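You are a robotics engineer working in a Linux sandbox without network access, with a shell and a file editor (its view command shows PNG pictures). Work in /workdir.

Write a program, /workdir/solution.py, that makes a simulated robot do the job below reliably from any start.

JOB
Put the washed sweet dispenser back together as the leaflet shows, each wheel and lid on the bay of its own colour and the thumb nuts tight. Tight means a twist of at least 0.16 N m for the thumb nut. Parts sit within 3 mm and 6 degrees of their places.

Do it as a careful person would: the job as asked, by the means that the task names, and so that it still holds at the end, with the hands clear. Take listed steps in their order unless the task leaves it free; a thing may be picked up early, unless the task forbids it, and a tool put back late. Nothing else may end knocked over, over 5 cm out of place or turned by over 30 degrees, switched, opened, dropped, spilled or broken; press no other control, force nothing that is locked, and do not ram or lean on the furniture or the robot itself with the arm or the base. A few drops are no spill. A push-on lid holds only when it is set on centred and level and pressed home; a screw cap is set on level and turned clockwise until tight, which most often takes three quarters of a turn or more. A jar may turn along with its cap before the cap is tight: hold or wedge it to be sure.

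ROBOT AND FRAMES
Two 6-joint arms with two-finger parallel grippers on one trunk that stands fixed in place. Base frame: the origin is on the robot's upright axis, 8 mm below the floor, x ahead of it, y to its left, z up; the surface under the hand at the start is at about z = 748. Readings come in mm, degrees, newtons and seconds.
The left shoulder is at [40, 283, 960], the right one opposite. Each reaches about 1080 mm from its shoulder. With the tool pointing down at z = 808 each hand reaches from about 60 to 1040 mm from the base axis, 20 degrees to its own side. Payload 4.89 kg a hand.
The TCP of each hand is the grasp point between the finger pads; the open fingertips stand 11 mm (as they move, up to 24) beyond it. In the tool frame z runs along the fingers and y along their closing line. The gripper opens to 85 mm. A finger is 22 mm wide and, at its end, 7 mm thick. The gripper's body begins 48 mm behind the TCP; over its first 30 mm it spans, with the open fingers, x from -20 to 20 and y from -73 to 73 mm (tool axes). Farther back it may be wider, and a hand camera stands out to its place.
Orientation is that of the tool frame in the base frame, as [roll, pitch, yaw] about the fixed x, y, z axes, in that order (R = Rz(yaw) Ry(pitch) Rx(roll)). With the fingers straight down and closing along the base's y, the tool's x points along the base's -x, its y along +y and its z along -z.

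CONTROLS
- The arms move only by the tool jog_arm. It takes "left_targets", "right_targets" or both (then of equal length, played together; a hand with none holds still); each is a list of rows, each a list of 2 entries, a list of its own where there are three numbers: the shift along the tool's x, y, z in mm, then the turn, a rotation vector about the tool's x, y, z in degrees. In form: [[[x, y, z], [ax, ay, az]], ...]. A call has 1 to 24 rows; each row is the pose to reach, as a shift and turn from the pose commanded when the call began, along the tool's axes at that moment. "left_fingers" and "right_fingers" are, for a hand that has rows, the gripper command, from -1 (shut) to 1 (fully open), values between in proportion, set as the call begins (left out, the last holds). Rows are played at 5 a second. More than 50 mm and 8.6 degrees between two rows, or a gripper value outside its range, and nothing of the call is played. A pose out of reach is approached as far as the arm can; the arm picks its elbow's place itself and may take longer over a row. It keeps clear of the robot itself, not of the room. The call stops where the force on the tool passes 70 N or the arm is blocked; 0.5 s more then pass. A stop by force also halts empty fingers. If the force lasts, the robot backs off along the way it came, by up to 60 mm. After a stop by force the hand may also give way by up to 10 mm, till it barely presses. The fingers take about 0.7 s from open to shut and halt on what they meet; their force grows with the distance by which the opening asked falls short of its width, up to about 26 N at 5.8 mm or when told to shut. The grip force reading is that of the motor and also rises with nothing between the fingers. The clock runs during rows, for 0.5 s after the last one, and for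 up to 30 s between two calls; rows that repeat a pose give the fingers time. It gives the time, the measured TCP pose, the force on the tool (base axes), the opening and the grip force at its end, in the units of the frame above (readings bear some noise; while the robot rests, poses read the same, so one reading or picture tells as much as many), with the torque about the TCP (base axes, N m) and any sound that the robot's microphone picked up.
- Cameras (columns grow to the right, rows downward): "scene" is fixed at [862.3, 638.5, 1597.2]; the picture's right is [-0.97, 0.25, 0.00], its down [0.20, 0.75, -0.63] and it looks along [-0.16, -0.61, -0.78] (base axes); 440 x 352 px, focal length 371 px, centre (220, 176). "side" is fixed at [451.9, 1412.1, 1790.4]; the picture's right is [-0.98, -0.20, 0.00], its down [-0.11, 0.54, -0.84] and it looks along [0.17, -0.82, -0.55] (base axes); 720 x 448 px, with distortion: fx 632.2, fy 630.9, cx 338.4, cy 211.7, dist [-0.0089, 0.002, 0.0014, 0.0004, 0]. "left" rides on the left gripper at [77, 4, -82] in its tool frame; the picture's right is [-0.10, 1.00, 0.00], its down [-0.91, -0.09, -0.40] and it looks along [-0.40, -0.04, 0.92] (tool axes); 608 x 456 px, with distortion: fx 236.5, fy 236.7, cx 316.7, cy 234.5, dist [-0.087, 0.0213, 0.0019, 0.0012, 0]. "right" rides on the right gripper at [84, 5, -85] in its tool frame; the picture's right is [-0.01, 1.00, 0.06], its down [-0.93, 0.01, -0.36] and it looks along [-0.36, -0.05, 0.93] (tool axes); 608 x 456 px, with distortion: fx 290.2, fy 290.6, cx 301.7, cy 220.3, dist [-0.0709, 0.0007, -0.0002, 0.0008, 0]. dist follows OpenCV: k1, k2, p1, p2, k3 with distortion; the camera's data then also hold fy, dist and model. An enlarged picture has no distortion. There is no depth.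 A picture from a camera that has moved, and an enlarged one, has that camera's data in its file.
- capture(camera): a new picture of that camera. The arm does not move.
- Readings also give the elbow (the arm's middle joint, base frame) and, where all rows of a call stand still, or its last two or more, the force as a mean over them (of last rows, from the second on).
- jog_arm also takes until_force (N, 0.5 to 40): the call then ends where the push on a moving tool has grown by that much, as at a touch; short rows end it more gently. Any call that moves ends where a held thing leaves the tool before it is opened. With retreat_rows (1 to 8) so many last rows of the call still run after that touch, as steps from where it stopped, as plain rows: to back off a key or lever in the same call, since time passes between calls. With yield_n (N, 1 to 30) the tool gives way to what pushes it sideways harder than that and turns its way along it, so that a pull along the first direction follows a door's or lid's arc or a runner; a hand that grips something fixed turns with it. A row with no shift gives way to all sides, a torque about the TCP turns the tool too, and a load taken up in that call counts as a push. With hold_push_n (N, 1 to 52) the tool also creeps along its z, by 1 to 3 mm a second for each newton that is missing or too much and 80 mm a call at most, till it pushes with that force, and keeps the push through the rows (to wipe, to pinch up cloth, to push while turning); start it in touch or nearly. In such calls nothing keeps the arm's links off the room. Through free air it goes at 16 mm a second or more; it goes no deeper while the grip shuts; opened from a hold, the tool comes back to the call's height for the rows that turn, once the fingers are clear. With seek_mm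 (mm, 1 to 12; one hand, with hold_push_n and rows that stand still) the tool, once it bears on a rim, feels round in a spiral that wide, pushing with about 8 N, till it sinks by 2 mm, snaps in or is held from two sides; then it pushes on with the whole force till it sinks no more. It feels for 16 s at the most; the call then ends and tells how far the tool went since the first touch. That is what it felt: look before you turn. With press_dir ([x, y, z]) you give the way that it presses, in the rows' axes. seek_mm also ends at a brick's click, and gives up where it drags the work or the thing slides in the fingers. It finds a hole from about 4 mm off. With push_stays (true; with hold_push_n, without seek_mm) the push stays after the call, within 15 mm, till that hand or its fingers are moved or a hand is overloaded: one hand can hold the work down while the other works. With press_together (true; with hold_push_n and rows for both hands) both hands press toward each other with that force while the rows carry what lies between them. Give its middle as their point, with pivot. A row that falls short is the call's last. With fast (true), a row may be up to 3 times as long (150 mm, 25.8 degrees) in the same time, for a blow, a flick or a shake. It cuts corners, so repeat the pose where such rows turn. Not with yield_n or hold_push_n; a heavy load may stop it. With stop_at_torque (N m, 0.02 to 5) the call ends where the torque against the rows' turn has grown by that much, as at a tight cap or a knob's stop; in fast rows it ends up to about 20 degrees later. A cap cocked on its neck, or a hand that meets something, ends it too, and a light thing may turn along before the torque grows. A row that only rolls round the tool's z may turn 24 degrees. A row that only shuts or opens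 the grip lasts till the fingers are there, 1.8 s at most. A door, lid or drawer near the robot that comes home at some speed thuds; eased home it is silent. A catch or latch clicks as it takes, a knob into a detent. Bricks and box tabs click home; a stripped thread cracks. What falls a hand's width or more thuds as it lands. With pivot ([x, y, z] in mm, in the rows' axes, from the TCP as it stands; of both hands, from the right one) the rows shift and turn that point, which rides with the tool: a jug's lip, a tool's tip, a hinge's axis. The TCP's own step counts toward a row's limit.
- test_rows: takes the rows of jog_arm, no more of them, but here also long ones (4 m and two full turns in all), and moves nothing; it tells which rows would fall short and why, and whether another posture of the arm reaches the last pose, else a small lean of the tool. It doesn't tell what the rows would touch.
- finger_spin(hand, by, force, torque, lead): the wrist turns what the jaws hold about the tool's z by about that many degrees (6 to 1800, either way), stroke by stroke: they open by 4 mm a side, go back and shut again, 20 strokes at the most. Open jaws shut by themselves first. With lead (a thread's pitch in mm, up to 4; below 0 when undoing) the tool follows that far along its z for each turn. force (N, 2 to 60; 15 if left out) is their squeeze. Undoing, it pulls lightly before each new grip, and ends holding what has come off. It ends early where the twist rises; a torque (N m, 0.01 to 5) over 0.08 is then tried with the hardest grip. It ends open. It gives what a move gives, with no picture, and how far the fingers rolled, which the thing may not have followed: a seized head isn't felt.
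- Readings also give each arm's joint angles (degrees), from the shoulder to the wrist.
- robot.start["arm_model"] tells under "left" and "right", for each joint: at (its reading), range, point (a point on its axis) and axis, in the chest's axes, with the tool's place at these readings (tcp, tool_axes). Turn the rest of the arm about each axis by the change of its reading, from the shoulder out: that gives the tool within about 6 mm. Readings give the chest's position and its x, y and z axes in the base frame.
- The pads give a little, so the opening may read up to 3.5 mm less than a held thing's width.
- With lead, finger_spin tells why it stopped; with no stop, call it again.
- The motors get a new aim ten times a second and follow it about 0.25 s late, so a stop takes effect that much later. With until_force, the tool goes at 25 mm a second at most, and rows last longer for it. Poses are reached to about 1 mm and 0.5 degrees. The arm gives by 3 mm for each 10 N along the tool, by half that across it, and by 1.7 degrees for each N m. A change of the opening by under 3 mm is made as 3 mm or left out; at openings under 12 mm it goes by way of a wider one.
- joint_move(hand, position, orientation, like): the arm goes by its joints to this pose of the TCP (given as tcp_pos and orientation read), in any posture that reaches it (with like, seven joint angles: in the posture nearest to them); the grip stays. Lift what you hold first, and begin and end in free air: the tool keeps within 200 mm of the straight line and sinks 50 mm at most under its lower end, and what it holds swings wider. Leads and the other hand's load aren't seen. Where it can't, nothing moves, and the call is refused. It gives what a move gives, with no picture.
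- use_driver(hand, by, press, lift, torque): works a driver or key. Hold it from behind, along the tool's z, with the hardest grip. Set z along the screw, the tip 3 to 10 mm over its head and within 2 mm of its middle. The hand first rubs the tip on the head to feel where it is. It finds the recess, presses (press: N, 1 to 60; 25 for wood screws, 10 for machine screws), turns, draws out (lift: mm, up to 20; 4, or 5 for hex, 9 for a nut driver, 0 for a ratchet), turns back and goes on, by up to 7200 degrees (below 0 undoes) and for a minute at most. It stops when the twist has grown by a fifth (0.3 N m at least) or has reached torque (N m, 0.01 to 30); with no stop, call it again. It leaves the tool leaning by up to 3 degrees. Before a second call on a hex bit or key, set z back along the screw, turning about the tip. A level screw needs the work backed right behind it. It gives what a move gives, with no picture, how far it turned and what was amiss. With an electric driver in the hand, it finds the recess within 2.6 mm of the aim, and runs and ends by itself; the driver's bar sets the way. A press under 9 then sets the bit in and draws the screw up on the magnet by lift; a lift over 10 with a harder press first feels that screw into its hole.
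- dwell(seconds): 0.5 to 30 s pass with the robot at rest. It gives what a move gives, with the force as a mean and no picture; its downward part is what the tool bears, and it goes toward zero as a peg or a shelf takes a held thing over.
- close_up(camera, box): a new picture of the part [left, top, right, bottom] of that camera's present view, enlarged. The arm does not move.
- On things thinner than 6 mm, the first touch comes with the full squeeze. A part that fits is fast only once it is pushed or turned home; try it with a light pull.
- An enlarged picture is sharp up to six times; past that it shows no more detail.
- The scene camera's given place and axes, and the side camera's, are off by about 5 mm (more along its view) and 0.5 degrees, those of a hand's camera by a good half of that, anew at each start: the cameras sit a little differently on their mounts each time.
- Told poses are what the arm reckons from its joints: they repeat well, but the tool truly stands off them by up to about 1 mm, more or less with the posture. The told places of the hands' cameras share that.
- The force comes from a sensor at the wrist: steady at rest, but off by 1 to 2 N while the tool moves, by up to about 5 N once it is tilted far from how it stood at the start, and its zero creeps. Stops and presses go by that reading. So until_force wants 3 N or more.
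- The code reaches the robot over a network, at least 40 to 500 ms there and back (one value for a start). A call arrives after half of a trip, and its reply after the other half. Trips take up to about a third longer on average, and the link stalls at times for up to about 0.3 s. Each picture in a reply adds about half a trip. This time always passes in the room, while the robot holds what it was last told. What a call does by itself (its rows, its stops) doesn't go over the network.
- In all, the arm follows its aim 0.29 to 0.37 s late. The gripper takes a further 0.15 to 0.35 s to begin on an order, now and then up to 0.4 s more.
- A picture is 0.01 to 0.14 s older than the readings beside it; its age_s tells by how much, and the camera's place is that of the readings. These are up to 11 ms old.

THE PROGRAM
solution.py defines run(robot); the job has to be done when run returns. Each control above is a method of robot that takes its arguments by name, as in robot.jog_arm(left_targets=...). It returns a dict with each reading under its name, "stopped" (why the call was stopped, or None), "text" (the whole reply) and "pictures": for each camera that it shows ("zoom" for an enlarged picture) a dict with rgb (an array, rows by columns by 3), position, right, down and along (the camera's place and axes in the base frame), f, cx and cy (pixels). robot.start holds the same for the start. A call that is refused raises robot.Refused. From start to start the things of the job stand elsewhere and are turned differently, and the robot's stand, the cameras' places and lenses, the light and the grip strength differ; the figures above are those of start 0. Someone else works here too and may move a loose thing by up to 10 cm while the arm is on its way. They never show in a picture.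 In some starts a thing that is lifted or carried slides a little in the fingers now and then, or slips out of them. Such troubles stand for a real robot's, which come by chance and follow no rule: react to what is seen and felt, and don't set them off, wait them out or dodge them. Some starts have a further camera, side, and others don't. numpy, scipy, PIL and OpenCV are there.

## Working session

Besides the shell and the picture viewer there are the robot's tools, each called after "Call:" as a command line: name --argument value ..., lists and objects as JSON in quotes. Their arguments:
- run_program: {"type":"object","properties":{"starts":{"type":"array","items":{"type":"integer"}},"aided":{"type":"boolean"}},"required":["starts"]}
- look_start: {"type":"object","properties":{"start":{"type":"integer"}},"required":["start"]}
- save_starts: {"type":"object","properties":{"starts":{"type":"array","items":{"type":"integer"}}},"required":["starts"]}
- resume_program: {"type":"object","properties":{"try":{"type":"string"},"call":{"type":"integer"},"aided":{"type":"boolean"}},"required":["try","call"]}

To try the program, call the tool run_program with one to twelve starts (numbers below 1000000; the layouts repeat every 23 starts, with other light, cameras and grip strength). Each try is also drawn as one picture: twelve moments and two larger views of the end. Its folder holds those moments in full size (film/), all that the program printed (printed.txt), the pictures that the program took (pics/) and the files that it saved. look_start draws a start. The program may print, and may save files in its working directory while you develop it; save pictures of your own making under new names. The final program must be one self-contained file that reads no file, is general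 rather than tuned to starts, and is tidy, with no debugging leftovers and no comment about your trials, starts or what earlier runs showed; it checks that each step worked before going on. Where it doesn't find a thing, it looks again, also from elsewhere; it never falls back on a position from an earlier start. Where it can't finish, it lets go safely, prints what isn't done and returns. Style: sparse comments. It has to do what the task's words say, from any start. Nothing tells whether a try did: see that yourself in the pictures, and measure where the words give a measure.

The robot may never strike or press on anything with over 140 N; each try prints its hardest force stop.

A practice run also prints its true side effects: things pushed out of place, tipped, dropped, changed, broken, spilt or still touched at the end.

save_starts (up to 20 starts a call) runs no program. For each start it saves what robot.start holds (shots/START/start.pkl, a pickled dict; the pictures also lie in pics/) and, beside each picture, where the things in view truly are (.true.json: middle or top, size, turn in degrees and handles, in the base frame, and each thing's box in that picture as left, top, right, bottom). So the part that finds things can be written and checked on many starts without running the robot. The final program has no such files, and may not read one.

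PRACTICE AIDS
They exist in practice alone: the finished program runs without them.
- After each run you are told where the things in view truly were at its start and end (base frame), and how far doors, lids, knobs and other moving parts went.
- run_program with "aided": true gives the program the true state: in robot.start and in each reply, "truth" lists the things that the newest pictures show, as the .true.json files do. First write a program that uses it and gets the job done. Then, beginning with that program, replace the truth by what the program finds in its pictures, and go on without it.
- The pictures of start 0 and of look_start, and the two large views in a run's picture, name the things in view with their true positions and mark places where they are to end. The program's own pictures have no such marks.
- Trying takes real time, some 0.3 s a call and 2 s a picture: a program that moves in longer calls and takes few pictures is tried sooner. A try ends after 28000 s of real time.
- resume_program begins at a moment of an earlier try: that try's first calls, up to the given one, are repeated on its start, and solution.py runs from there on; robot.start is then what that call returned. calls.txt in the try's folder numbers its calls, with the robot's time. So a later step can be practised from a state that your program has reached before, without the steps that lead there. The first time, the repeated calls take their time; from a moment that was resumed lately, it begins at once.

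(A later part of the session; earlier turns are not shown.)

```bash
cd /workdir && cat src/g_bench.py src/y_run.py src/j_nuts.py
```

```text
# ---------------------------------------------------------------- the bench

# Where the hands look on the mat (x, y), and from how far, in each round of a search.
SURVEYS = [((-185, 90), (-260, -60, 150, 360), 470), ((-240, -50, 160), (-290, -150, 50, 270), 420),
           ((-200, -20, 200), (-320, -190, 0, 200, 420), 380)]


class Bench:
    """What is known of the room, and the ways to move and look about in it."""

    def __init__(self, robot):
        self.robot, self.rng = robot, np.random.default_rng(0)
        self.arms = [Arm(robot, side) for side in ("right", "left")]
        self.parts, self.clutter, self.surveyed, self.busy = [], [], False, None
        self.doubts, self.inspected, self.tight = [], set(), set()
        views = [View(picture) for camera, picture in robot.start["pictures"].items() if camera != "side"]
        _, base, colours = max((find_rings(view, USUAL_TABLE_Z) for view in views), key=lambda found: found[0])
        self.base, self.colours = face_front(views, base, colours)
        self.mat = find_mat(views, self.base)
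        self.leaflet = find_leaflet(views, self.mat)
        self.room_views = []

    @property
    def table(self):
        return self.base.origin[2]

    @property
    def scale(self):
        return self.base.scale

    def by_nearness(self):
        return sorted(self.arms, key=lambda arm: np.linalg.norm(arm.model.shoulder - self.mat.at([0, 80, 0])))

    def obstacles(self, arm, *without, alone=False):
        room = Obstacles(self.table)
        if not alone:
            room.balls = next(other for other in self.arms if other is not arm).spheres() + [0, 0, 0, 25]
        room.box(self.mat, (MAT_HALF[0] + 110, -1500, -800), (1200, 1500, 1500))
        room.box(self.mat, (-500, -1500, -800), (800, -950, 1500))
        room.box(self.mat, (70, 470, 0), (500, 1500, 300))
        if not self.surveyed:
            room.box(self.mat, (-330, -400, 0), (500, 1500, 270))
            room.box(self.mat, (200, -400, 0), (500, 1500, 310))
            return room
        for low, high in self.clutter:
            room.box(self.mat, low, high)
        side = LEAFLET_HALF_WIDTH + 5
        room.box(self.leaflet, (-4, -side, -20), (110, side, LEAFLET_SLANT + 10), Rotation.from_euler("y", LEAFLET_LEAN, degrees=True))
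        base = arm.base or self.base
        room.box(base, (-34, -BLOCK_END - 2, 0), (BLOCK_FRONT, BLOCK_END + 2, RING_TOP))
        room.box(base, (BLOCK_FRONT, -BLOCK_END, 0), (BLOCK_BACK, BLOCK_END, BLOCK_TOP))
        for y in map(bay_y, range(3)):
            room.box(base, (RAIL_FRONT, y - RAIL_SIDE, 38), (BLOCK_FRONT, y + RAIL_SIDE, RAIL_TOP))
            room.post(base.at([ROD_X, y, ROD_TOP]), ROD_RADIUS)
        for part in self.parts:
            kind = KINDS[part.kind]
            if part in without:
                continue
            if part.kind == "spout" or part.fallen:
                corners = part.lie.apply(creases(part.kind, 12.0)[0])
                room.box(Frame(part.foot, part.yaw, base.scale), corners.min(0), corners.max(0))
            else:
                room.post(part.foot + kind.height * base.scale * UP, kind.radius * base.scale)
        return room

    def travel(self, arm, goal, opening=None):
        """Goes to a pose, higher than any loose part stands, and with a load over the mat."""
        def allowed(pose):
            return arm.grasp is None or (abs(self.mat.local(pose[:3])[:2]) < MAT_HALF - 40).all()

        hand = arm.shape() if opening is None else np.concatenate([arm.shape(), arm.model.hand(opening, opening)])
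        room = self.obstacles(arm)
        room.floor += KINDS["hopper"].height * self.scale - TIGHT
        arm.clear_z = 0.0
        arm.follow(Router(arm.model, room, hand, arm.pose, goal).route(self.rng, allowed), opening)
        arm.clear_z = goal[2]

    def park(self, arm):
        x, y = grid(np.arange(300, 451, 30.0), arm.model.shoulder[1] * np.arange(0.7, 1.4, 0.1)).T
        poses = np.c_[x, y, np.full(len(x), self.table + 430), np.full(len(x), 180.0), np.zeros(len(x))]
        cost = pose_costs(arm.model, self.obstacles(arm), poses, arm.shape(), least=25) + (x - abs(y)) / 100
        goal = poses[np.argmin(cost)]
        if np.linalg.norm(arm.position - goal[:3]) > 10:
            self.travel(arm, goal)

    def take_turn(self, arm):
        """Gets the other arm out of the way."""
        if self.busy is not arm:
            self.park(next(other for other in self.arms if other is not arm))
            self.busy = arm

    def outlooks(self, arm, point, distance, room):
        """Poses with a view of the point, their lines of sight and their costs."""
        poses, sights = arm.aimed(point, distance, grid(np.arange(0, 360, 20.0), np.arange(-35, 66, 10.0)))
        cost = pose_costs(arm.model, room, poses, arm.shape(), least=ROOMY + 4)
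        keep = np.isfinite(cost) & (sights[:, 2] < -0.55)
        return poses[keep], sights[keep], cost[keep]

    def calibrate(self, arm):
        centre, room = self.base.at([35, 0, 70]), self.obstacles(arm)
        found = [self.outlooks(arm, centre, distance, room) for distance in (330, 400, 480)]
        poses, sights, cost = (np.concatenate(column) for column in zip(*found))
        poses = np.concatenate([poses + np.c_[aside * tool_axes(poses)[..., 1], 0 * poses[:, :2]] for aside in (-170, 0, 170)])
        axes = tool_axes(poses)
        eyes = poses[:, :3] + axes @ arm.eye
        local = unit(self.base.local(eyes) - [0, 0, PLATE_TOP])
        usable = (pose_costs(arm.model, room, poses, arm.shape(), least=ROOMY + 4) < 6) & (local[:, 0] < 0.2) & (local[:, 2] > 0.68)
        poses, axes, eyes = poses[usable], axes[usable], eyes[usable]
        if len(poses) < 10:
            raise Trouble(f"the {arm.side} hand has no view of the dispenser")
        # Each view tells of the dispenser's place, the camera's shift and the scale; take those that tell most.
        effects = np.concatenate([np.broadcast_to(np.eye(3), axes.shape), -axes, (eyes - centre)[..., None] / 400], -1)
        lessons, known, chosen = effects.transpose(0, 2, 1) @ effects, 0.01 * np.eye(7), []
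        for _ in range(6):
            best = np.argmin(np.trace(np.linalg.inv(known + lessons), axis1=1, axis2=2))
            known = known + lessons[best]
            chosen.append(arm.model.unwound(poses[best]))
        views = []
        for pose in sorted(chosen, key=lambda pose: pose[3], reverse=chosen[0][3] < 0):
            self.travel(arm, pose)
            views.append(arm.zoom(centre, 150))
        base = self.base
        if not self.surveyed:
            score, base, colours = max((find_rings(view, base.origin[2]) for view in views[1::2]), key=lambda found: found[0])
            if abs(wrap(base.yaw - self.base.yaw)) > 90:
                base, colours = replace(base, yaw=base.yaw + 180), colours[::-1]
            self.colours = colours
        base, slip, share = calibrate(views, base, self.colours)
        if share < 0.4:
            raise Trouble("the dispenser was not found")
        arm.base, arm.slip = base, slip
        if not self.surveyed:
            self.base = base
            self.mat.origin[2] = self.table
            self.room_views += [View(view.picture, slip, view.hidden) for view in views]

    def look_down(self, arm, point, distance, radius, sight=-UP):
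        """A picture of the point, as nearly along a line of sight as the arm gets."""
        poses, sights, cost = self.outlooks(arm, point, distance, self.obstacles(arm))
        if not len(poses):
            return None
        poses = np.array([arm.model.unwound(pose) for pose in poses])
        cost = cost / 3 + 25 * (1 - sights @ unit(sight)) + pose_gap(poses, arm.model.unwound(arm.pose)) / 300
        self.travel(arm, poses[np.argmin(cost)])
        return arm.zoom(point, radius)

    def in_the_open(self, points):
        x, y, _ = np.moveaxis(self.base.local(points), -1, 0)
        free = (x < -44) | (x > BLOCK_BACK + 10) | (abs(y) > BLOCK_END + 10)
        x, y, _ = np.moveaxis(self.leaflet.local(points), -1, 0)
        return free & ((x < -10) | (abs(y) > LEAFLET_HALF_WIDTH + 10))

    def patches(self, views):
        """The middles of the patches of mat that something else than the known parts covers, the largest first."""
        points = floor_points(self.mat, *(np.arange(12 - half, half - 11, 3.0) for half in MAT_HALF), 10.0)
        covered = (abs(bare_mat(views, self.base, points)) < 0.75) & self.in_the_open(points)
        for part in self.parts:
            covered &= np.linalg.norm((points - part.middle(self.scale))[..., :2], axis=-1) > spread(part, self.scale) + 8
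        count, labels = cv2.connectedComponents(cv2.morphologyEx(np.uint8(covered), cv2.MORPH_OPEN, np.ones((3, 3), np.uint8)))
        patches = sorted((points[labels == label] for label in range(1, count)), key=len, reverse=True)
        return [patch.mean(0) - 10 * UP for patch in patches if 14 < len(patch) < 1200]

    def examine(self, arm, spot, kinds):
        """What part is at a spot and how it lies, judged from above and from both its ends."""
        view = self.look_down(arm, spot + 20 * UP, 280, 95)
        spots = spot + grid(*[np.arange(-24, 25, 3.0)] * 2, [0])
        found = [part for kind in kinds for lie in LIES[kind] if view for part in sightings(view, kind, lie, self.scale, spots, 1)]
        if not found:
            return []
        best = max(found, key=lambda part: part.score - proof(part))
        found += [spun(part, 180, self.scale) for part in found if looks_alike(part) == 360]
        views = [view] + [self.look_down(arm, best.middle(self.scale), 240, 70, end * level(best.yaw) - UP) for end in (-1, 1)]
        for part in found:
            part.score = np.mean([fit_part(view, part, self.scale).score for view in views if view])
        return distinct([max(found, key=lambda part: part.score - KINDS[part.kind].proof)], self.scale)

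    def spot(self, view, near=None):
        """Sightings of loose parts in a view: on the mat and just beside it, or only near a point."""
        spots = self.mat.at(grid(np.arange(-300, 300, 3.0), np.arange(-360, 470, 3.0), [0]))
        if near is not None:
            spots = spots[np.linalg.norm(spots - near, axis=1) < 170]
        view.hide(self.base.at(grid([-34, BLOCK_BACK], [-BLOCK_END, BLOCK_END], [0])))
        view.hide(self.base.at(grid([BLOCK_FRONT, BLOCK_BACK], [-BLOCK_END, BLOCK_END], [BLOCK_TOP])))
        for part in self.parts:
            if part.bay is not None:
                view.hide(outline_points(part, self.scale))
        spots = spots[self.in_the_open(spots)]
        found = [part for kind in STEPS if self.open_bays(kind) for part in sightings(view, kind, UPRIGHT, self.scale, spots)]
        return unexplained(view, distinct(found, self.scale), self.scale)

    def check_around(self, arm, point):
        for seen in self.spot(arm.zoom(point, 170), point):
            if not any(overlap(seen, known, self.scale) for known in self.parts + self.doubts):
                self.doubts.append(seen)
                raise Trouble(f"a {seen.kind} has been moved")

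    def inspect(self, kind):
        arm = self.busy
        self.inspected.add(kind)
        x, z, _ = KINDS[kind].seat
        self.look_down(arm, self.base.at([x, 0, z]), 330, 140)

    def open_bays(self, kind):
        return [bay for bay in range(3) if not any(part.kind == kind and part.bay == bay for part in self.parts)]

    def take_stock(self, checked, found):
        """Takes the best sightings as the loose parts; gives the kinds of those that are missing."""
        wanted = [(kind, self.colours[bay] if kind in ("wheel", "lid") else None) for kind in STEPS for bay in self.open_bays(kind)]
        self.parts = [part for part in self.parts if part.bay is not None]
        found = [part for part in found if not any(overlap(part, other, self.scale) for other in checked)]
        for part in distinct(checked + found, self.scale):
            if (part.kind, part.colour) in wanted:
                wanted.remove((part.kind, part.colour))
                self.parts.append(part)
        return {kind for kind, _ in wanted}

    def survey(self):
        """Finds all loose parts afresh, looking again from other places while any is missing."""
        arms, before, found, checked = self.by_nearness(), list(self.parts), [], []
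        for arm in arms[::-1]:
            if arm.base is None:
                self.take_turn(arm)
                self.calibrate(arm)
        for round_, (xs, ys, distance) in enumerate(SURVEYS):
            arm, views = arms[round_ % 2], []
            self.take_turn(arm)
            for row, x in enumerate(xs):
                views += [self.look_down(arm, self.mat.at([x, y, 0]), distance, 185) for y in ys[::(-1) ** row]]
            views = [view for view in views if view]
            if not self.surveyed:
                self.mat = find_mat(views, self.base)
                self.leaflet = find_leaflet(views + self.room_views, self.mat)
            found += [part for view in views for part in self.spot(view)]
            missing = self.take_stock(checked, found)
            if round_ == 0:
                self.clutter, self.surveyed = find_clutter(views, self.mat, self.parts), True
            unsure = [(part.foot, missing | {part.kind}) for part in self.parts
                      if before and not any(same(part, known) for known in before + checked)]
            unsure += [(spot, missing) for spot in self.patches(views)[:6] if missing]
            checked += [part for spot, kinds in unsure for part in self.examine(arm, spot, kinds)]
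            if not self.take_stock(checked, found):
                return


# ---------------------------------------------------------------- the job

def assemble(bench):
    for kind in STEPS:
        for _ in range(12):
            if bench.open_bays(kind):
                carry_out(bench, next_move(bench, kind))
        if bench.open_bays(kind):
            raise Trouble(f"a {kind} could not be brought to its place")
        if kind not in bench.inspected:
            bench.inspect(kind)


def run(robot):
    bench = Bench(robot)
    for _ in range(12):
        try:
            back_off(bench)
            bench.survey()
            assemble(bench)
            break
        except (Trouble, robot.Refused) as trouble:
            print(f"Setback: {trouble}.")
    with suppress(Trouble, robot.Refused):
        back_off(bench)
    for arm in bench.arms:
        with suppress(Trouble, robot.Refused):
            bench.park(arm)
    undone = [f"{kind} of the {bench.colours[bay]} bay" for kind in STEPS for bay in range(3)
              if bay in bench.open_bays(kind) or kind == "nut" and bay not in bench.tight]
    print("Not done: " + ", ".join(undone) + "." if undone else "The dispenser is assembled.")
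# ---------------------------------------------------------------- the thumb nuts

THREAD_PITCH, THREAD_RUN, TIGHT_TORQUE = 1.25, 8.3, 0.23


def free_stroke(bench, arm, foot):
    """How far the hand can turn the nut clockwise, in whole flats."""
    poses = np.array([placing_pose(arm, foot, arm.pose[3] - turn) for turn in range(10, 121, 10)])
    hand = arm.model.hand(arm.held_width, arm.held_width + RELEASE_PLAY)
    free = np.isfinite(pose_costs(arm.model, bench.obstacles(arm), poses, hand, least=3))
    return 30 * max(np.argmin(np.r_[free, False]) // 3, 1)


def stroke(arm, foot, heading, turns):
    return [raised(placing_pose(arm, foot, heading - turn), -THREAD_PITCH * turn / 360) for turn in turns]


def catch_thread(bench, arm):
    """Turns the nut under a light push; true if a pull then fails to lift it. The hand ends at its first heading."""
    grasp, foot, heading = arm.grasp, arm.held().foot, arm.pose[3]
    rows = stroke(arm, foot, heading, np.r_[0, 0, 0, 0:free_stroke(bench, arm, foot) + 1:6])
    arm.play(rows, hold_push_n=8, press_dir=(-UP @ arm.axes).round(4).tolist(), yield_n=2, stop_at_torque=0.2)
    low = arm.pose
    arm.line(raised(low, 10), step=2, rest=1, until_force=5)
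    check_grip(arm)
    caught = arm.position[2] - low[2] < 2.5
    rows = stroke(arm, arm.held().foot, heading, np.r_[wrap(heading - arm.pose[3]):0:-7.5, 0, 0])
    if caught:
        arm.fingers(arm.held_width + RELEASE_PLAY)
    arm.play(rows)
    arm.grasp = grasp
    return caught


def tighten(bench, arm, seat):
    """Runs the nut down; true if it takes the torque and sits on the lid."""
    grasp, tight = arm.grasp, False
    for _ in range(5 if abs(arm.pose[4]) < 3 else 0):
        arm.read(arm.robot.finger_spin(hand=arm.side, by=1440, force=15, torque=TIGHT_TORQUE, lead=THREAD_PITCH))
        arm.grasp = grasp
        if arm.stopped:
            tight = "rose to the torque" in arm.stopped
            break
    tight = tight or tighten_by_strokes(bench, arm, seat)
    arm.grasp = grasp
    return tight and arm.held().foot[2] - seat.foot[2] < THREAD_RUN / 2


def tighten_by_strokes(bench, arm, seat):
    """The same for a leaning hand, which has to swing round the rod."""
    foot, heading = arm.held().foot, arm.pose[3]
    rows = stroke(arm, foot, heading, np.arange(0, free_stroke(bench, arm, foot) + 1, 1.5))
    feed = rows[0][2] - rows[-1][2]
    for sunk in np.arange(0, 1.6 * THREAD_RUN, feed):
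        way = [raised(row, -min(sunk, max(foot[2] - seat.foot[2], 0))) for row in rows]
        arm.fingers(0)
        arm.play(way[5::5] + way[-1:], stop_at_torque=0.12)
        at = int(np.clip(round(wrap(heading - arm.pose[3]) / 1.5), 0, len(way) - 1))
        twists = [arm.torque[2]]
        while (len(twists) > 1 or arm.stopped) and at + 2 < len(way):
            at += 2
            arm.play(way[at - 1:at + 1] + way[at:at + 1])
            twists.append(arm.torque[2])
            if min(twists[-2:]) > TIGHT_TORQUE or len(twists) > 6 and np.mean(twists[-4:]) > 0.8 * TIGHT_TORQUE:
                return True
        arm.fingers(arm.held_width + RELEASE_PLAY)
        arm.play(way[at::-5] + way[:1] * 2)
    return False
```

```bash
cd /workdir && cat src/h_plan.py src/i_work.py
```

```text
# ---------------------------------------------------------------- choosing grips

HEADINGS, TILTS = np.arange(0, 360, 10.0), np.arange(-36, 67, 6.0)
SYMMETRY = {"spout": 360, "wheel": 120}  # the other parts may end turned any way
FLATS = {"spout": 180, "nut": 30}  # the pads meet flat faces at these headings
PICK_PLAY, RELEASE_PLAY = 16.0, 10.0  # the fingers open this much wider than the part
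HOVER, LOW_HOVER, LEAD_IN = 100.0, 32.0, 20.0
DETOUR_COST = 25.0


@dataclass
class Move:
    cost: float
    arm: Arm = None
    part: Part = None
    grip: np.ndarray = None  # the tool's pose against the part's foot and yaw
    width: float = 0.0
    opening: float = 0.0
    hover: float = HOVER
    goal: Part = None  # without one, the part goes to any handy spot
    lie: Rotation = UPRIGHT


def cheapest(moves):
    return min(moves, key=lambda move: move.cost, default=Move(np.inf))


def pad_drop(tilt):
    """How far a pad's lowest corner lies under the middle of its square end."""
    return 11 * (np.cos(np.radians(tilt)) + abs(np.sin(np.radians(tilt))))


def grips_at(points, stances, width):
    grips = np.c_[points, stances]
    grips[:, :3] -= (fingertip(width) - 11) * tool_axes(grips)[..., 2]
    return grips


def plain_grips(kind, scale, stances):
    """Grips at these headings and tilts, with the end of the pads across the part's axis."""
    kind = KINDS[kind]
    return grips_at((kind.pad_low * scale + pad_drop(np.array(stances)[:, 1:])) * UP, stances, kind.width * scale)


def on_part(part, grips):
    return np.concatenate([part.foot + grips[..., :3] @ turned(part.yaw).T, grips[..., 3:] + [part.yaw, 0]], -1)


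def pinch_plate(grips, scale, lie=UPRIGHT):
    """Which grips across a spout would close on its plate."""
    edge = scale * lie.apply(grid([SPOUT_PLATE], [0], np.linspace(0, KINDS["spout"].height, 12)))
    x, _, z = np.moveaxis((edge - grips[:, None, :3]) @ tool_axes(grips), -1, 0)
    return ((abs(x) < 12.5) & (z < fingertip(KINDS["spout"].width) + 1.5)).any(1)


def seat_of(kind, bay, base):
    x, z, yaw = KINDS[kind].seat
    return Part(kind, base.at([x, bay_y(bay), z]), base.yaw + yaw, bay=bay)


def rise_over(place, scale):
    kind = KINDS[place.kind]
    if place.bay is None:
        return HOVER
    return max(kind.mouth * scale + LEAD_IN, HOVER) - kind.seat[1] * scale


def grip_costs(arm, room, place, every=10):
    """The cost of each plain grip (heading by tilt) on a part that stands at a place."""
    scale = arm.base.scale
    width = KINDS[place.kind].width * scale
    grips = plain_grips(place.kind, scale, grid(HEADINGS, TILTS))
    tried = grips[:, 3] % every == 0
    if place.kind == "spout":
        tried &= (grips[:, 3] % 180 != 0) | ~pinch_plate(grips, scale)
    hand = arm.model.hand(width, width + (PICK_PLAY if place.bay is None else RELEASE_PLAY))
    cost = np.full(len(grips), np.inf)
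    cost[tried] = pose_costs(arm.model, room, on_part(place, grips[tried]), hand, rise_over(place, scale))
    cost = cost.reshape(len(HEADINGS), -1) + (TILTS / 36) ** 2 + 2 * (TILTS < -20)
    if place.kind == "nut" and place.bay is not None:
        cost = np.max([np.roll(cost, turn, 0) for turn in range(7)], 0) + 20 * (TILTS != 0)
    return cost


def best_move(arm, part, picks, goal, puts, symmetry):
    apart = HEADINGS[None] - HEADINGS[:, None]
    first, last = (arm.model.winding(place.foot, place.yaw + HEADINGS) for place in (part, goal))
    swing = np.where(apart % symmetry == 0, abs(last[None] - first[:, None]) / 90, np.inf)
    cost = picks[:, None] + puts[None] + swing[..., None] * (1 + (TILTS / 45) ** 2)
    pick, put, tilt = np.unravel_index(np.argmin(cost), cost.shape)
    grip = plain_grips(part.kind, arm.base.scale, [(HEADINGS[pick], TILTS[tilt])])[0]
    width = KINDS[part.kind].width * arm.base.scale
    return Move(cost[pick, put, tilt], arm, part, grip, width, width + PICK_PLAY, goal=replace(goal, yaw=goal.yaw + apart[pick, put]))


def free_spots(bench, part):
    """Places on the mat with room round them, the handiest first."""
    spots = bench.mat.at(grid(np.arange(-230, 200, 20.0), np.arange(-290, 291, 20.0), [0.0]))
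    spots[:, 2] = bench.table
    room = bench.obstacles(bench.arms[0], part, alone=True)
    gaps = room.gaps(np.c_[spots + 12 * UP, np.full(len(spots), spread(part, bench.scale))][:, None])[:, 1:].min(1)
    reach = np.min([np.linalg.norm(spots - arm.model.shoulder, axis=1) for arm in bench.arms], 0)
    merit = np.where(gaps > 14, np.minimum(gaps, 45) - np.maximum(reach - 720, 0) / 5, -np.inf)
    chosen = []
    while np.isfinite(merit.max()) and len(chosen) < 14:
        chosen.append(spots[np.argmax(merit)])
        merit[np.linalg.norm(spots - chosen[-1], axis=1) < 60] = -np.inf
    return chosen


def detour(bench, part, picks, puts):
    """The best move to a spot from which another grip takes the part on; its cost is that of both."""
    alike = (HEADINGS[None] - HEADINGS[:, None]) % SYMMETRY.get(part.kind, 10) == 0
    onward = {arm: np.where(alike[..., None], cost[None], np.inf).min(1) for arm, cost in puts.items()}
    flats = np.where(HEADINGS % FLATS.get(part.kind, 10) == 0, 0, np.inf)[:, None]
    best = Move(np.inf)
    spots = free_spots(bench, part)
    for tried, spot in enumerate(spots if np.isfinite(list(picks.values())).any() else ()):
        there = {arm: grip_costs(arm, bench.obstacles(arm, part, alone=True), Part(part.kind, spot)) for arm in puts}
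        for turn, yaw in enumerate(HEADINGS):
            costs = {arm: np.roll(cost, -turn, 0) for arm, cost in there.items()}
            second = min((costs[arm] + flats + onward[arm]).min() for arm in puts)
            first = cheapest(best_move(arm, part, picks[arm], Part(part.kind, spot, yaw), costs[arm], 360) for arm in picks)
            best = cheapest([best, replace(first, cost=first.cost + second)])
        if best.cost < 4 * tried:
            break
    return best


def fingertip_grips(part, scale):
    """Sets of grips that are good only for setting the part down elsewhere. Taken askew, it turns into the pads."""
    kind = KINDS[part.kind]
    bites = SPOUT_BITES if part.kind == "spout" else [(0.0, kind.bite, kind.width, 0)]
    stances = grid(np.arange(0, 360, 5.0), np.arange(-54, 55, 3.0), [-5, 0, 5])
    axes = tool_axes(np.c_[np.zeros((len(stances), 3)), stances[:, :2]])
    for x, z, width, facing in bites:
        grips = np.c_[scale * np.array([x, 0, z]) - fingertip(width * scale) * axes[..., 2] - stances[:, 2:] * axes[..., 0], stances[:, :2]]
        askew = abs(wrap(grips[:, 3] - facing, FLATS.get(part.kind, 5)))
        tried = askew <= FLATS.get(part.kind, 0) / 6
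        if part.kind == "spout" and not facing:
            tried &= ~pinch_plate(grips, scale)
        strain = (grips[:, 4] / 36) ** 2 + (askew / 10) ** 2 + abs(stances[:, 2]) / 2
        yield Move(strain[tried], None, part, grips[tried], width * scale, bites[-1][2] * scale + PICK_PLAY, LOW_HOVER)


def better_lie(part):
    """The next lie on a fallen part's way up, about a quarter turn away."""
    near = [lie for lie in LIES[part.kind] if abs(wrap(tip_of(lie) - tip_of(part.lie))) < 100]
    return min(near, key=lambda lie: round(tip_of(lie)) % 360)


def turning_grips(part, lie, scale, askew=0):
    """The set of grips with which a fallen part can be given a lie."""
    kind, across = KINDS[part.kind], part.lie.as_matrix()[1, 1] > 0.5
    x, z, width, _ = SPOUT_BITES[not across] if part.kind == "spout" else (0.0, kind.height / 2, kind.width, 0)
    stances = grid([0, 180], np.arange(-48, 67, 6.0))
    after = stances[:, 1] + wrap(tip_of(lie) - tip_of(part.lie)) * np.where(stances[:, 0], 1, -1)
    points = np.tile(scale * np.array([x, 0, z]), (len(stances), 1))
    for rest, tilt in ((part.lie, stances[:, 1]), (lie, after)):
        up = rest.inv().apply(UP)
        heights = scale * creases(part.kind, 12.0)[0] @ up
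        lowest = np.maximum(heights.min() + 2.5 + pad_drop(tilt), heights.max() - 28)
        points += np.maximum(lowest - points @ up, 0)[:, None] * up
    grips = grips_at(part.lie.apply(points), stances + [askew, 0], width * scale)
    tried = (after > -49) & (after < 67)
    if part.kind == "spout" and across:
        tried &= ~pinch_plate(grips, scale, part.lie)
    strain = (stances[:, 1] / 36) ** 2 + (after / 36) ** 2 + (askew / 6) ** 2
    opening = min((width * scale + 0.5 * abs(askew)) / np.cos(np.radians(askew)) + PICK_PLAY, 85)
    return Move(strain[tried], None, part, grips[tried], width * scale, opening, 2 * LOW_HOVER, lie=lie)


def righting_grips(part, scale):
    """Sets of grips that tip a fallen part up or, at a price, only fetch it to a handier spot."""
    overturned = part.kind != "spout" and part.axes[2, 2] < -0.9
    for turn in range(0, 360 if overturned else 1, 30):
        for askew in range(-24, 25, 12) if part.kind in ("cup", "spout", "hopper") and not overturned else [0]:
            for lie, price in ((better_lie(part), 0), (part.lie, DETOUR_COST)):
                grips = turning_grips(replace(part, yaw=part.yaw + turn), lie, scale, askew)
                yield replace(grips, cost=grips.cost + price)


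def fetch(bench, part, without=None):
    """The best move that takes a part to a handy spot."""
    moves = []
    for arm in bench.arms:
        room = bench.obstacles(arm, part, without, alone=True)
        for grips in (righting_grips if part.fallen else fingertip_grips)(part, bench.scale):
            hand = arm.model.hand(grips.width, grips.opening)
            cost = pose_costs(arm.model, room, on_part(grips.part, grips.grip), hand, grips.hover) + grips.cost
            moves += [replace(grips, cost=cost[best], arm=arm, grip=grips.grip[best]) for best in np.argsort(cost)[:1]]
    return cheapest(moves)


def make_way(bench, parts):
    """A move that fetches a part from where no plain grip takes it, or clears away a neighbour of it."""
    move = cheapest(fetch(bench, part) for part in parts)
    pairs = [(part, other) for part in parts for other in bench.parts if other.bay is None and other is not part]
    pairs.sort(key=lambda pair: np.linalg.norm(pair[0].foot - pair[1].foot) - 2 * KINDS[pair[1].kind].height)
    for part, other in pairs[:6]:
        if np.isinf(move.cost) and np.isfinite(fetch(bench, part, other).cost):
            move = fetch(bench, other)
    if np.isinf(move.cost):
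        raise Trouble(f"no grip takes a {parts[0].kind} to its place")
    return move


def next_move(bench, kind):
    """The next part to move: to its seat, or to a spot from which a grip reaches the seat."""
    rooms = {arm: bench.obstacles(arm, alone=True) for arm in bench.arms}
    parts, bays = [part for part in bench.parts if part.kind == kind and part.bay is None], bench.open_bays(kind)
    if any(part.fallen for part in parts):
        return make_way(bench, [part for part in parts if part.fallen])
    picks = {part: {arm: grip_costs(arm, room, part, FLATS.get(kind, 10)) for arm, room in rooms.items()} for part in parts}
    puts = {bay: {arm: grip_costs(arm, room, seat_of(kind, bay, arm.base)) for arm, room in rooms.items()} for bay in bays}
    moves = {(part, bay): min((best_move(arm, part, picks[part][arm], seat_of(kind, bay, arm.base), puts[bay][arm], SYMMETRY.get(kind, 10))
                               for arm in rooms), key=lambda move: move.cost + (move.arm is not bench.busy))
             for part in parts for bay in bays if part.colour in (None, bench.colours[bay])}
    if not moves:
        raise Trouble(f"a {kind} was not found")
    count = min(len(parts), len(bays))
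    plans = [list(zip(some, order)) for some in combinations(parts, count) for order in permutations(bays, count)]
    plan = min(plans, key=lambda plan: sum(min(moves[pair].cost, 2 * DETOUR_COST) if pair in moves else 1e3 for pair in plan))
    for part, bay in sorted((pair for pair in plan if pair in moves), key=lambda pair: moves[pair].cost):
        best = moves[part, bay]
        if best.cost > DETOUR_COST:
            best = min(best, detour(bench, part, picks[part], puts[bay]), key=lambda move: move.cost + 8 * (move is not best))
        if np.isfinite(best.cost):
            return best
    return make_way(bench, parts)


# ---------------------------------------------------------------- handling the parts

DEPTH_PLAY = {"nut": 3.8, None: 6.0}  # a part that stops this near its goal's height is down
OVERRUN = 5.0
RETRY_SHIFTS = ((0, 0), (0, 0), (-1.5, 0), (1.5, 0), (0, 1.5), (0, -1.5))


def check_grip(arm):
    if arm.grasp is None or arm.width < arm.held_width - 5:
        arm.grasp = None
        raise Trouble("a part has left the fingers")


def squared(part, line, scale):
    """The part once fingers that close along a line have turned its faces into their pads."""
    heading = heading_of(line @ part.axes)
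    face = part.axes @ level(heading - wrap(heading, min(FLATS.get(part.kind, 1e-6), 90)))
    return part.moved(np.r_[0, 0, 0, unit(np.cross(face, line)) * np.degrees(np.arccos(min(face @ line, 1)))], scale)


def pick(bench, move):
    arm, part, scale = move.arm, move.part, bench.scale
    grip = on_part(part, move.grip)
    bench.travel(arm, raised(grip, move.hover), move.opening)
    bench.check_around(arm, part.foot)
    bench.parts = [known for known in bench.parts if not same(known, part)]
    over = outline_points(part, scale)[:, 2].max() + fingertip(move.width) + 12 - grip[2]
    if not arm.line(raised(grip, min(over, move.hover)), step=10, rest=2, until_force=6):
        raise Trouble(f"something is in the way of the {part.kind}")
    seen = settle_on(arm.zoom(part.middle(scale), 85), part, scale, 6.0, [-6, 0, 6] if part.fallen else None)
    turn = wrap(seen.yaw - part.yaw, looks_alike(part))
    if seen.score < 0.8 * proof(part) or abs(turn) > 16:
        raise Trouble(f"the {part.kind} is not where it was")
    part = replace(seen, yaw=part.yaw + turn)
    grip = on_part(part, move.grip)
    if not arm.line(np.r_[grip[:2], arm.position[2], grip[3:]], grip, step=10, rest=2, until_force=6):
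        raise Trouble(f"the fingers met something by the {part.kind}")
    for _ in range(3):
        arm.fingers(0)
        if abs(arm.width - move.width) < 3:
            break
        arm.fingers(move.opening)
    else:
        raise Trouble(f"the fingers did not close on the {part.kind}")
    arm.hold(squared(part, arm.axes[:, 1], scale))
    across = outline_points(arm.grasp, scale)[:, 1]
    arm.grasp.foot[1] -= (across.min() + across.max()) / 2
    arm.line(raised(grip, 10), raised(grip, move.hover), step=15)
    check_grip(arm)


def look_in_hand(arm):
    check_grip(arm)
    part, scale = arm.held(), arm.base.scale
    seen = find_in_hand(arm.zoom(part.middle(scale), 70), part, scale, arm.axes)
    if seen.score > 0.55 * proof(part):
        arm.hold(seen)


def placing_pose(arm, foot, heading, lie=UPRIGHT):
    """The tool's pose that brings the held part's foot to a point."""
    up = arm.grasp.axes @ lie.inv().apply(UP)
    pose = np.r_[0, 0, 0, heading, np.degrees(np.arctan2(up[0], -up[2]))]
    pose[:3] = foot - tool_axes(pose) @ arm.grasp.foot
    return pose


def sink(arm, *way):
    """Goes down the way till the held part bears, and makes room for what pushes it aside."""
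    calm, bottom = arm.force, way[-1][2]
    arm.line(*way, step=10, until_force=7)
    for _ in range(4):
        depth = arm.position[2] - bottom
        if depth < OVERRUN + 1.5 or arm.grasp is None:
            break
        here = arm.pose + np.r_[0.2 * (arm.force - calm)[:2], 0, 0, 0]
        arm.line(here, raised(here, -depth), step=10, until_force=9)
        if arm.position[2] - bottom > depth - 1:
            break
    check_grip(arm)


def lower(bench, arm, goal, heading):
    """Sets the held part down by touch, till it stops at the goal's height."""
    scale, kind = bench.scale, KINDS[goal.kind]
    ahead, left, _ = np.c_[turned(arm.base.yaw).T, np.zeros((3, 2))]
    rise, fitted = rise_over(goal, scale), goal.kind if goal.bay is not None else None
    bench.travel(arm, raised(placing_pose(arm, goal.foot, heading, goal.lie), rise))
    for forward, aside in RETRY_SHIFTS:
        look_in_hand(arm)
        pose = placing_pose(arm, goal.foot, heading, goal.lie) + forward * ahead + aside * left
        above, way = raised(pose, rise), []
        if fitted == "spout":  # its plate has to pass the block's edge before the rail takes it
            mouth = (kind.mouth - kind.seat[1]) * scale
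            above, way = above - 1.8 * ahead, [raised(pose, mouth - 3) - 1.8 * ahead, raised(pose, mouth - 10)]
        if fitted == "nut":
            pose = raised(pose, THREAD_RUN)
        arm.settle(above)
        sink(arm, *way, raised(pose, -OVERRUN))
        short = arm.position[2] - pose[2]
        if 0.8 - OVERRUN < short < DEPTH_PLAY.get(fitted, 2.8) and (fitted != "nut" or catch_thread(bench, arm)):
            return
        arm.line(raised(arm.pose, above[2] - arm.position[2]), step=10, rest=1, until_force=20)
    raise Trouble(f"the {goal.kind} did not go into its place")


def laid(arm, goal, axes):
    """The goal with the held part's colour, and with its yaw at these axes of the tool."""
    yaw = heading_of(axes @ arm.grasp.axes @ goal.lie.inv().apply([1, 0, 0]))
    return replace(goal, yaw=yaw, colour=arm.grasp.colour)


def let_go(bench, arm, goal):
    bench.parts.append(laid(arm, goal, arm.axes))
    arm.grasp = None
    arm.fingers(arm.held_width + RELEASE_PLAY)
    arm.rise()


def set_aside(bench, arm, lie):
    """Sets the held part on a handy spot of the mat, turned so that a fallen one can be tipped further."""
    look_in_hand(arm)
    kind, scale, room = arm.grasp.kind, bench.scale, bench.obstacles(arm)
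    hand, here = arm.model.hand(arm.width, arm.width + PICK_PLAY), arm.model.unwound(arm.pose)
    model = Part(kind, np.zeros(3), lie=lie)
    models = [laid(arm, model, tool_axes(placing_pose(arm, model.foot, heading, lie))) for heading in HEADINGS]
    options = []
    for rank, spot in enumerate(free_spots(bench, model)):
        goals = [resting(model, spot, scale) for model in models]
        poses = np.array([arm.model.unwound(placing_pose(arm, goal.foot, heading, lie)) for goal, heading in zip(goals, HEADINGS)])
        cost = pose_costs(arm.model, room, poses, hand, HOVER) + pose_gap(poses, here) / 200 + rank / 2
        if model.fallen:
            onward = turning_grips(model, better_lie(model), scale)
            poses = np.concatenate([on_part(goal, onward.grip) for goal in goals])
            cost += pose_costs(arm.model, room, poses, hand, onward.hover).reshape(len(goals), -1).min(1, initial=DETOUR_COST)
        options.append((cost.min(), rank, goals[np.argmin(cost)], HEADINGS[np.argmin(cost)]))
    for cost, _, goal, heading in sorted(options)[:4]:
        check_grip(arm)
        if np.isfinite(cost):
            with suppress(Trouble):
                lower(bench, arm, goal, heading)
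                return let_go(bench, arm, goal)
    raise Trouble("there is no room to set a part down")


def carry_out(bench, move):
    arm, goal = move.arm, move.goal
    bench.take_turn(arm)
    pick(bench, move)
    if goal is None:
        return set_aside(bench, arm, move.lie)
    lower(bench, arm, goal, goal.yaw + move.grip[3])
    if goal.kind == "nut" and goal.bay is not None and tighten(bench, arm, goal):
        bench.tight.add(goal.bay)
    let_go(bench, arm, goal)


def back_off(bench):
    """Lifts the hands clear; what they still hold is set down on the mat."""
    for arm in bench.arms:
        arm.rise()
        if arm.grasp:
            up = UP @ arm.held().axes
            set_aside(bench, arm, max(LIES[arm.grasp.kind], key=lambda lie: lie.apply(up)[2]))
```

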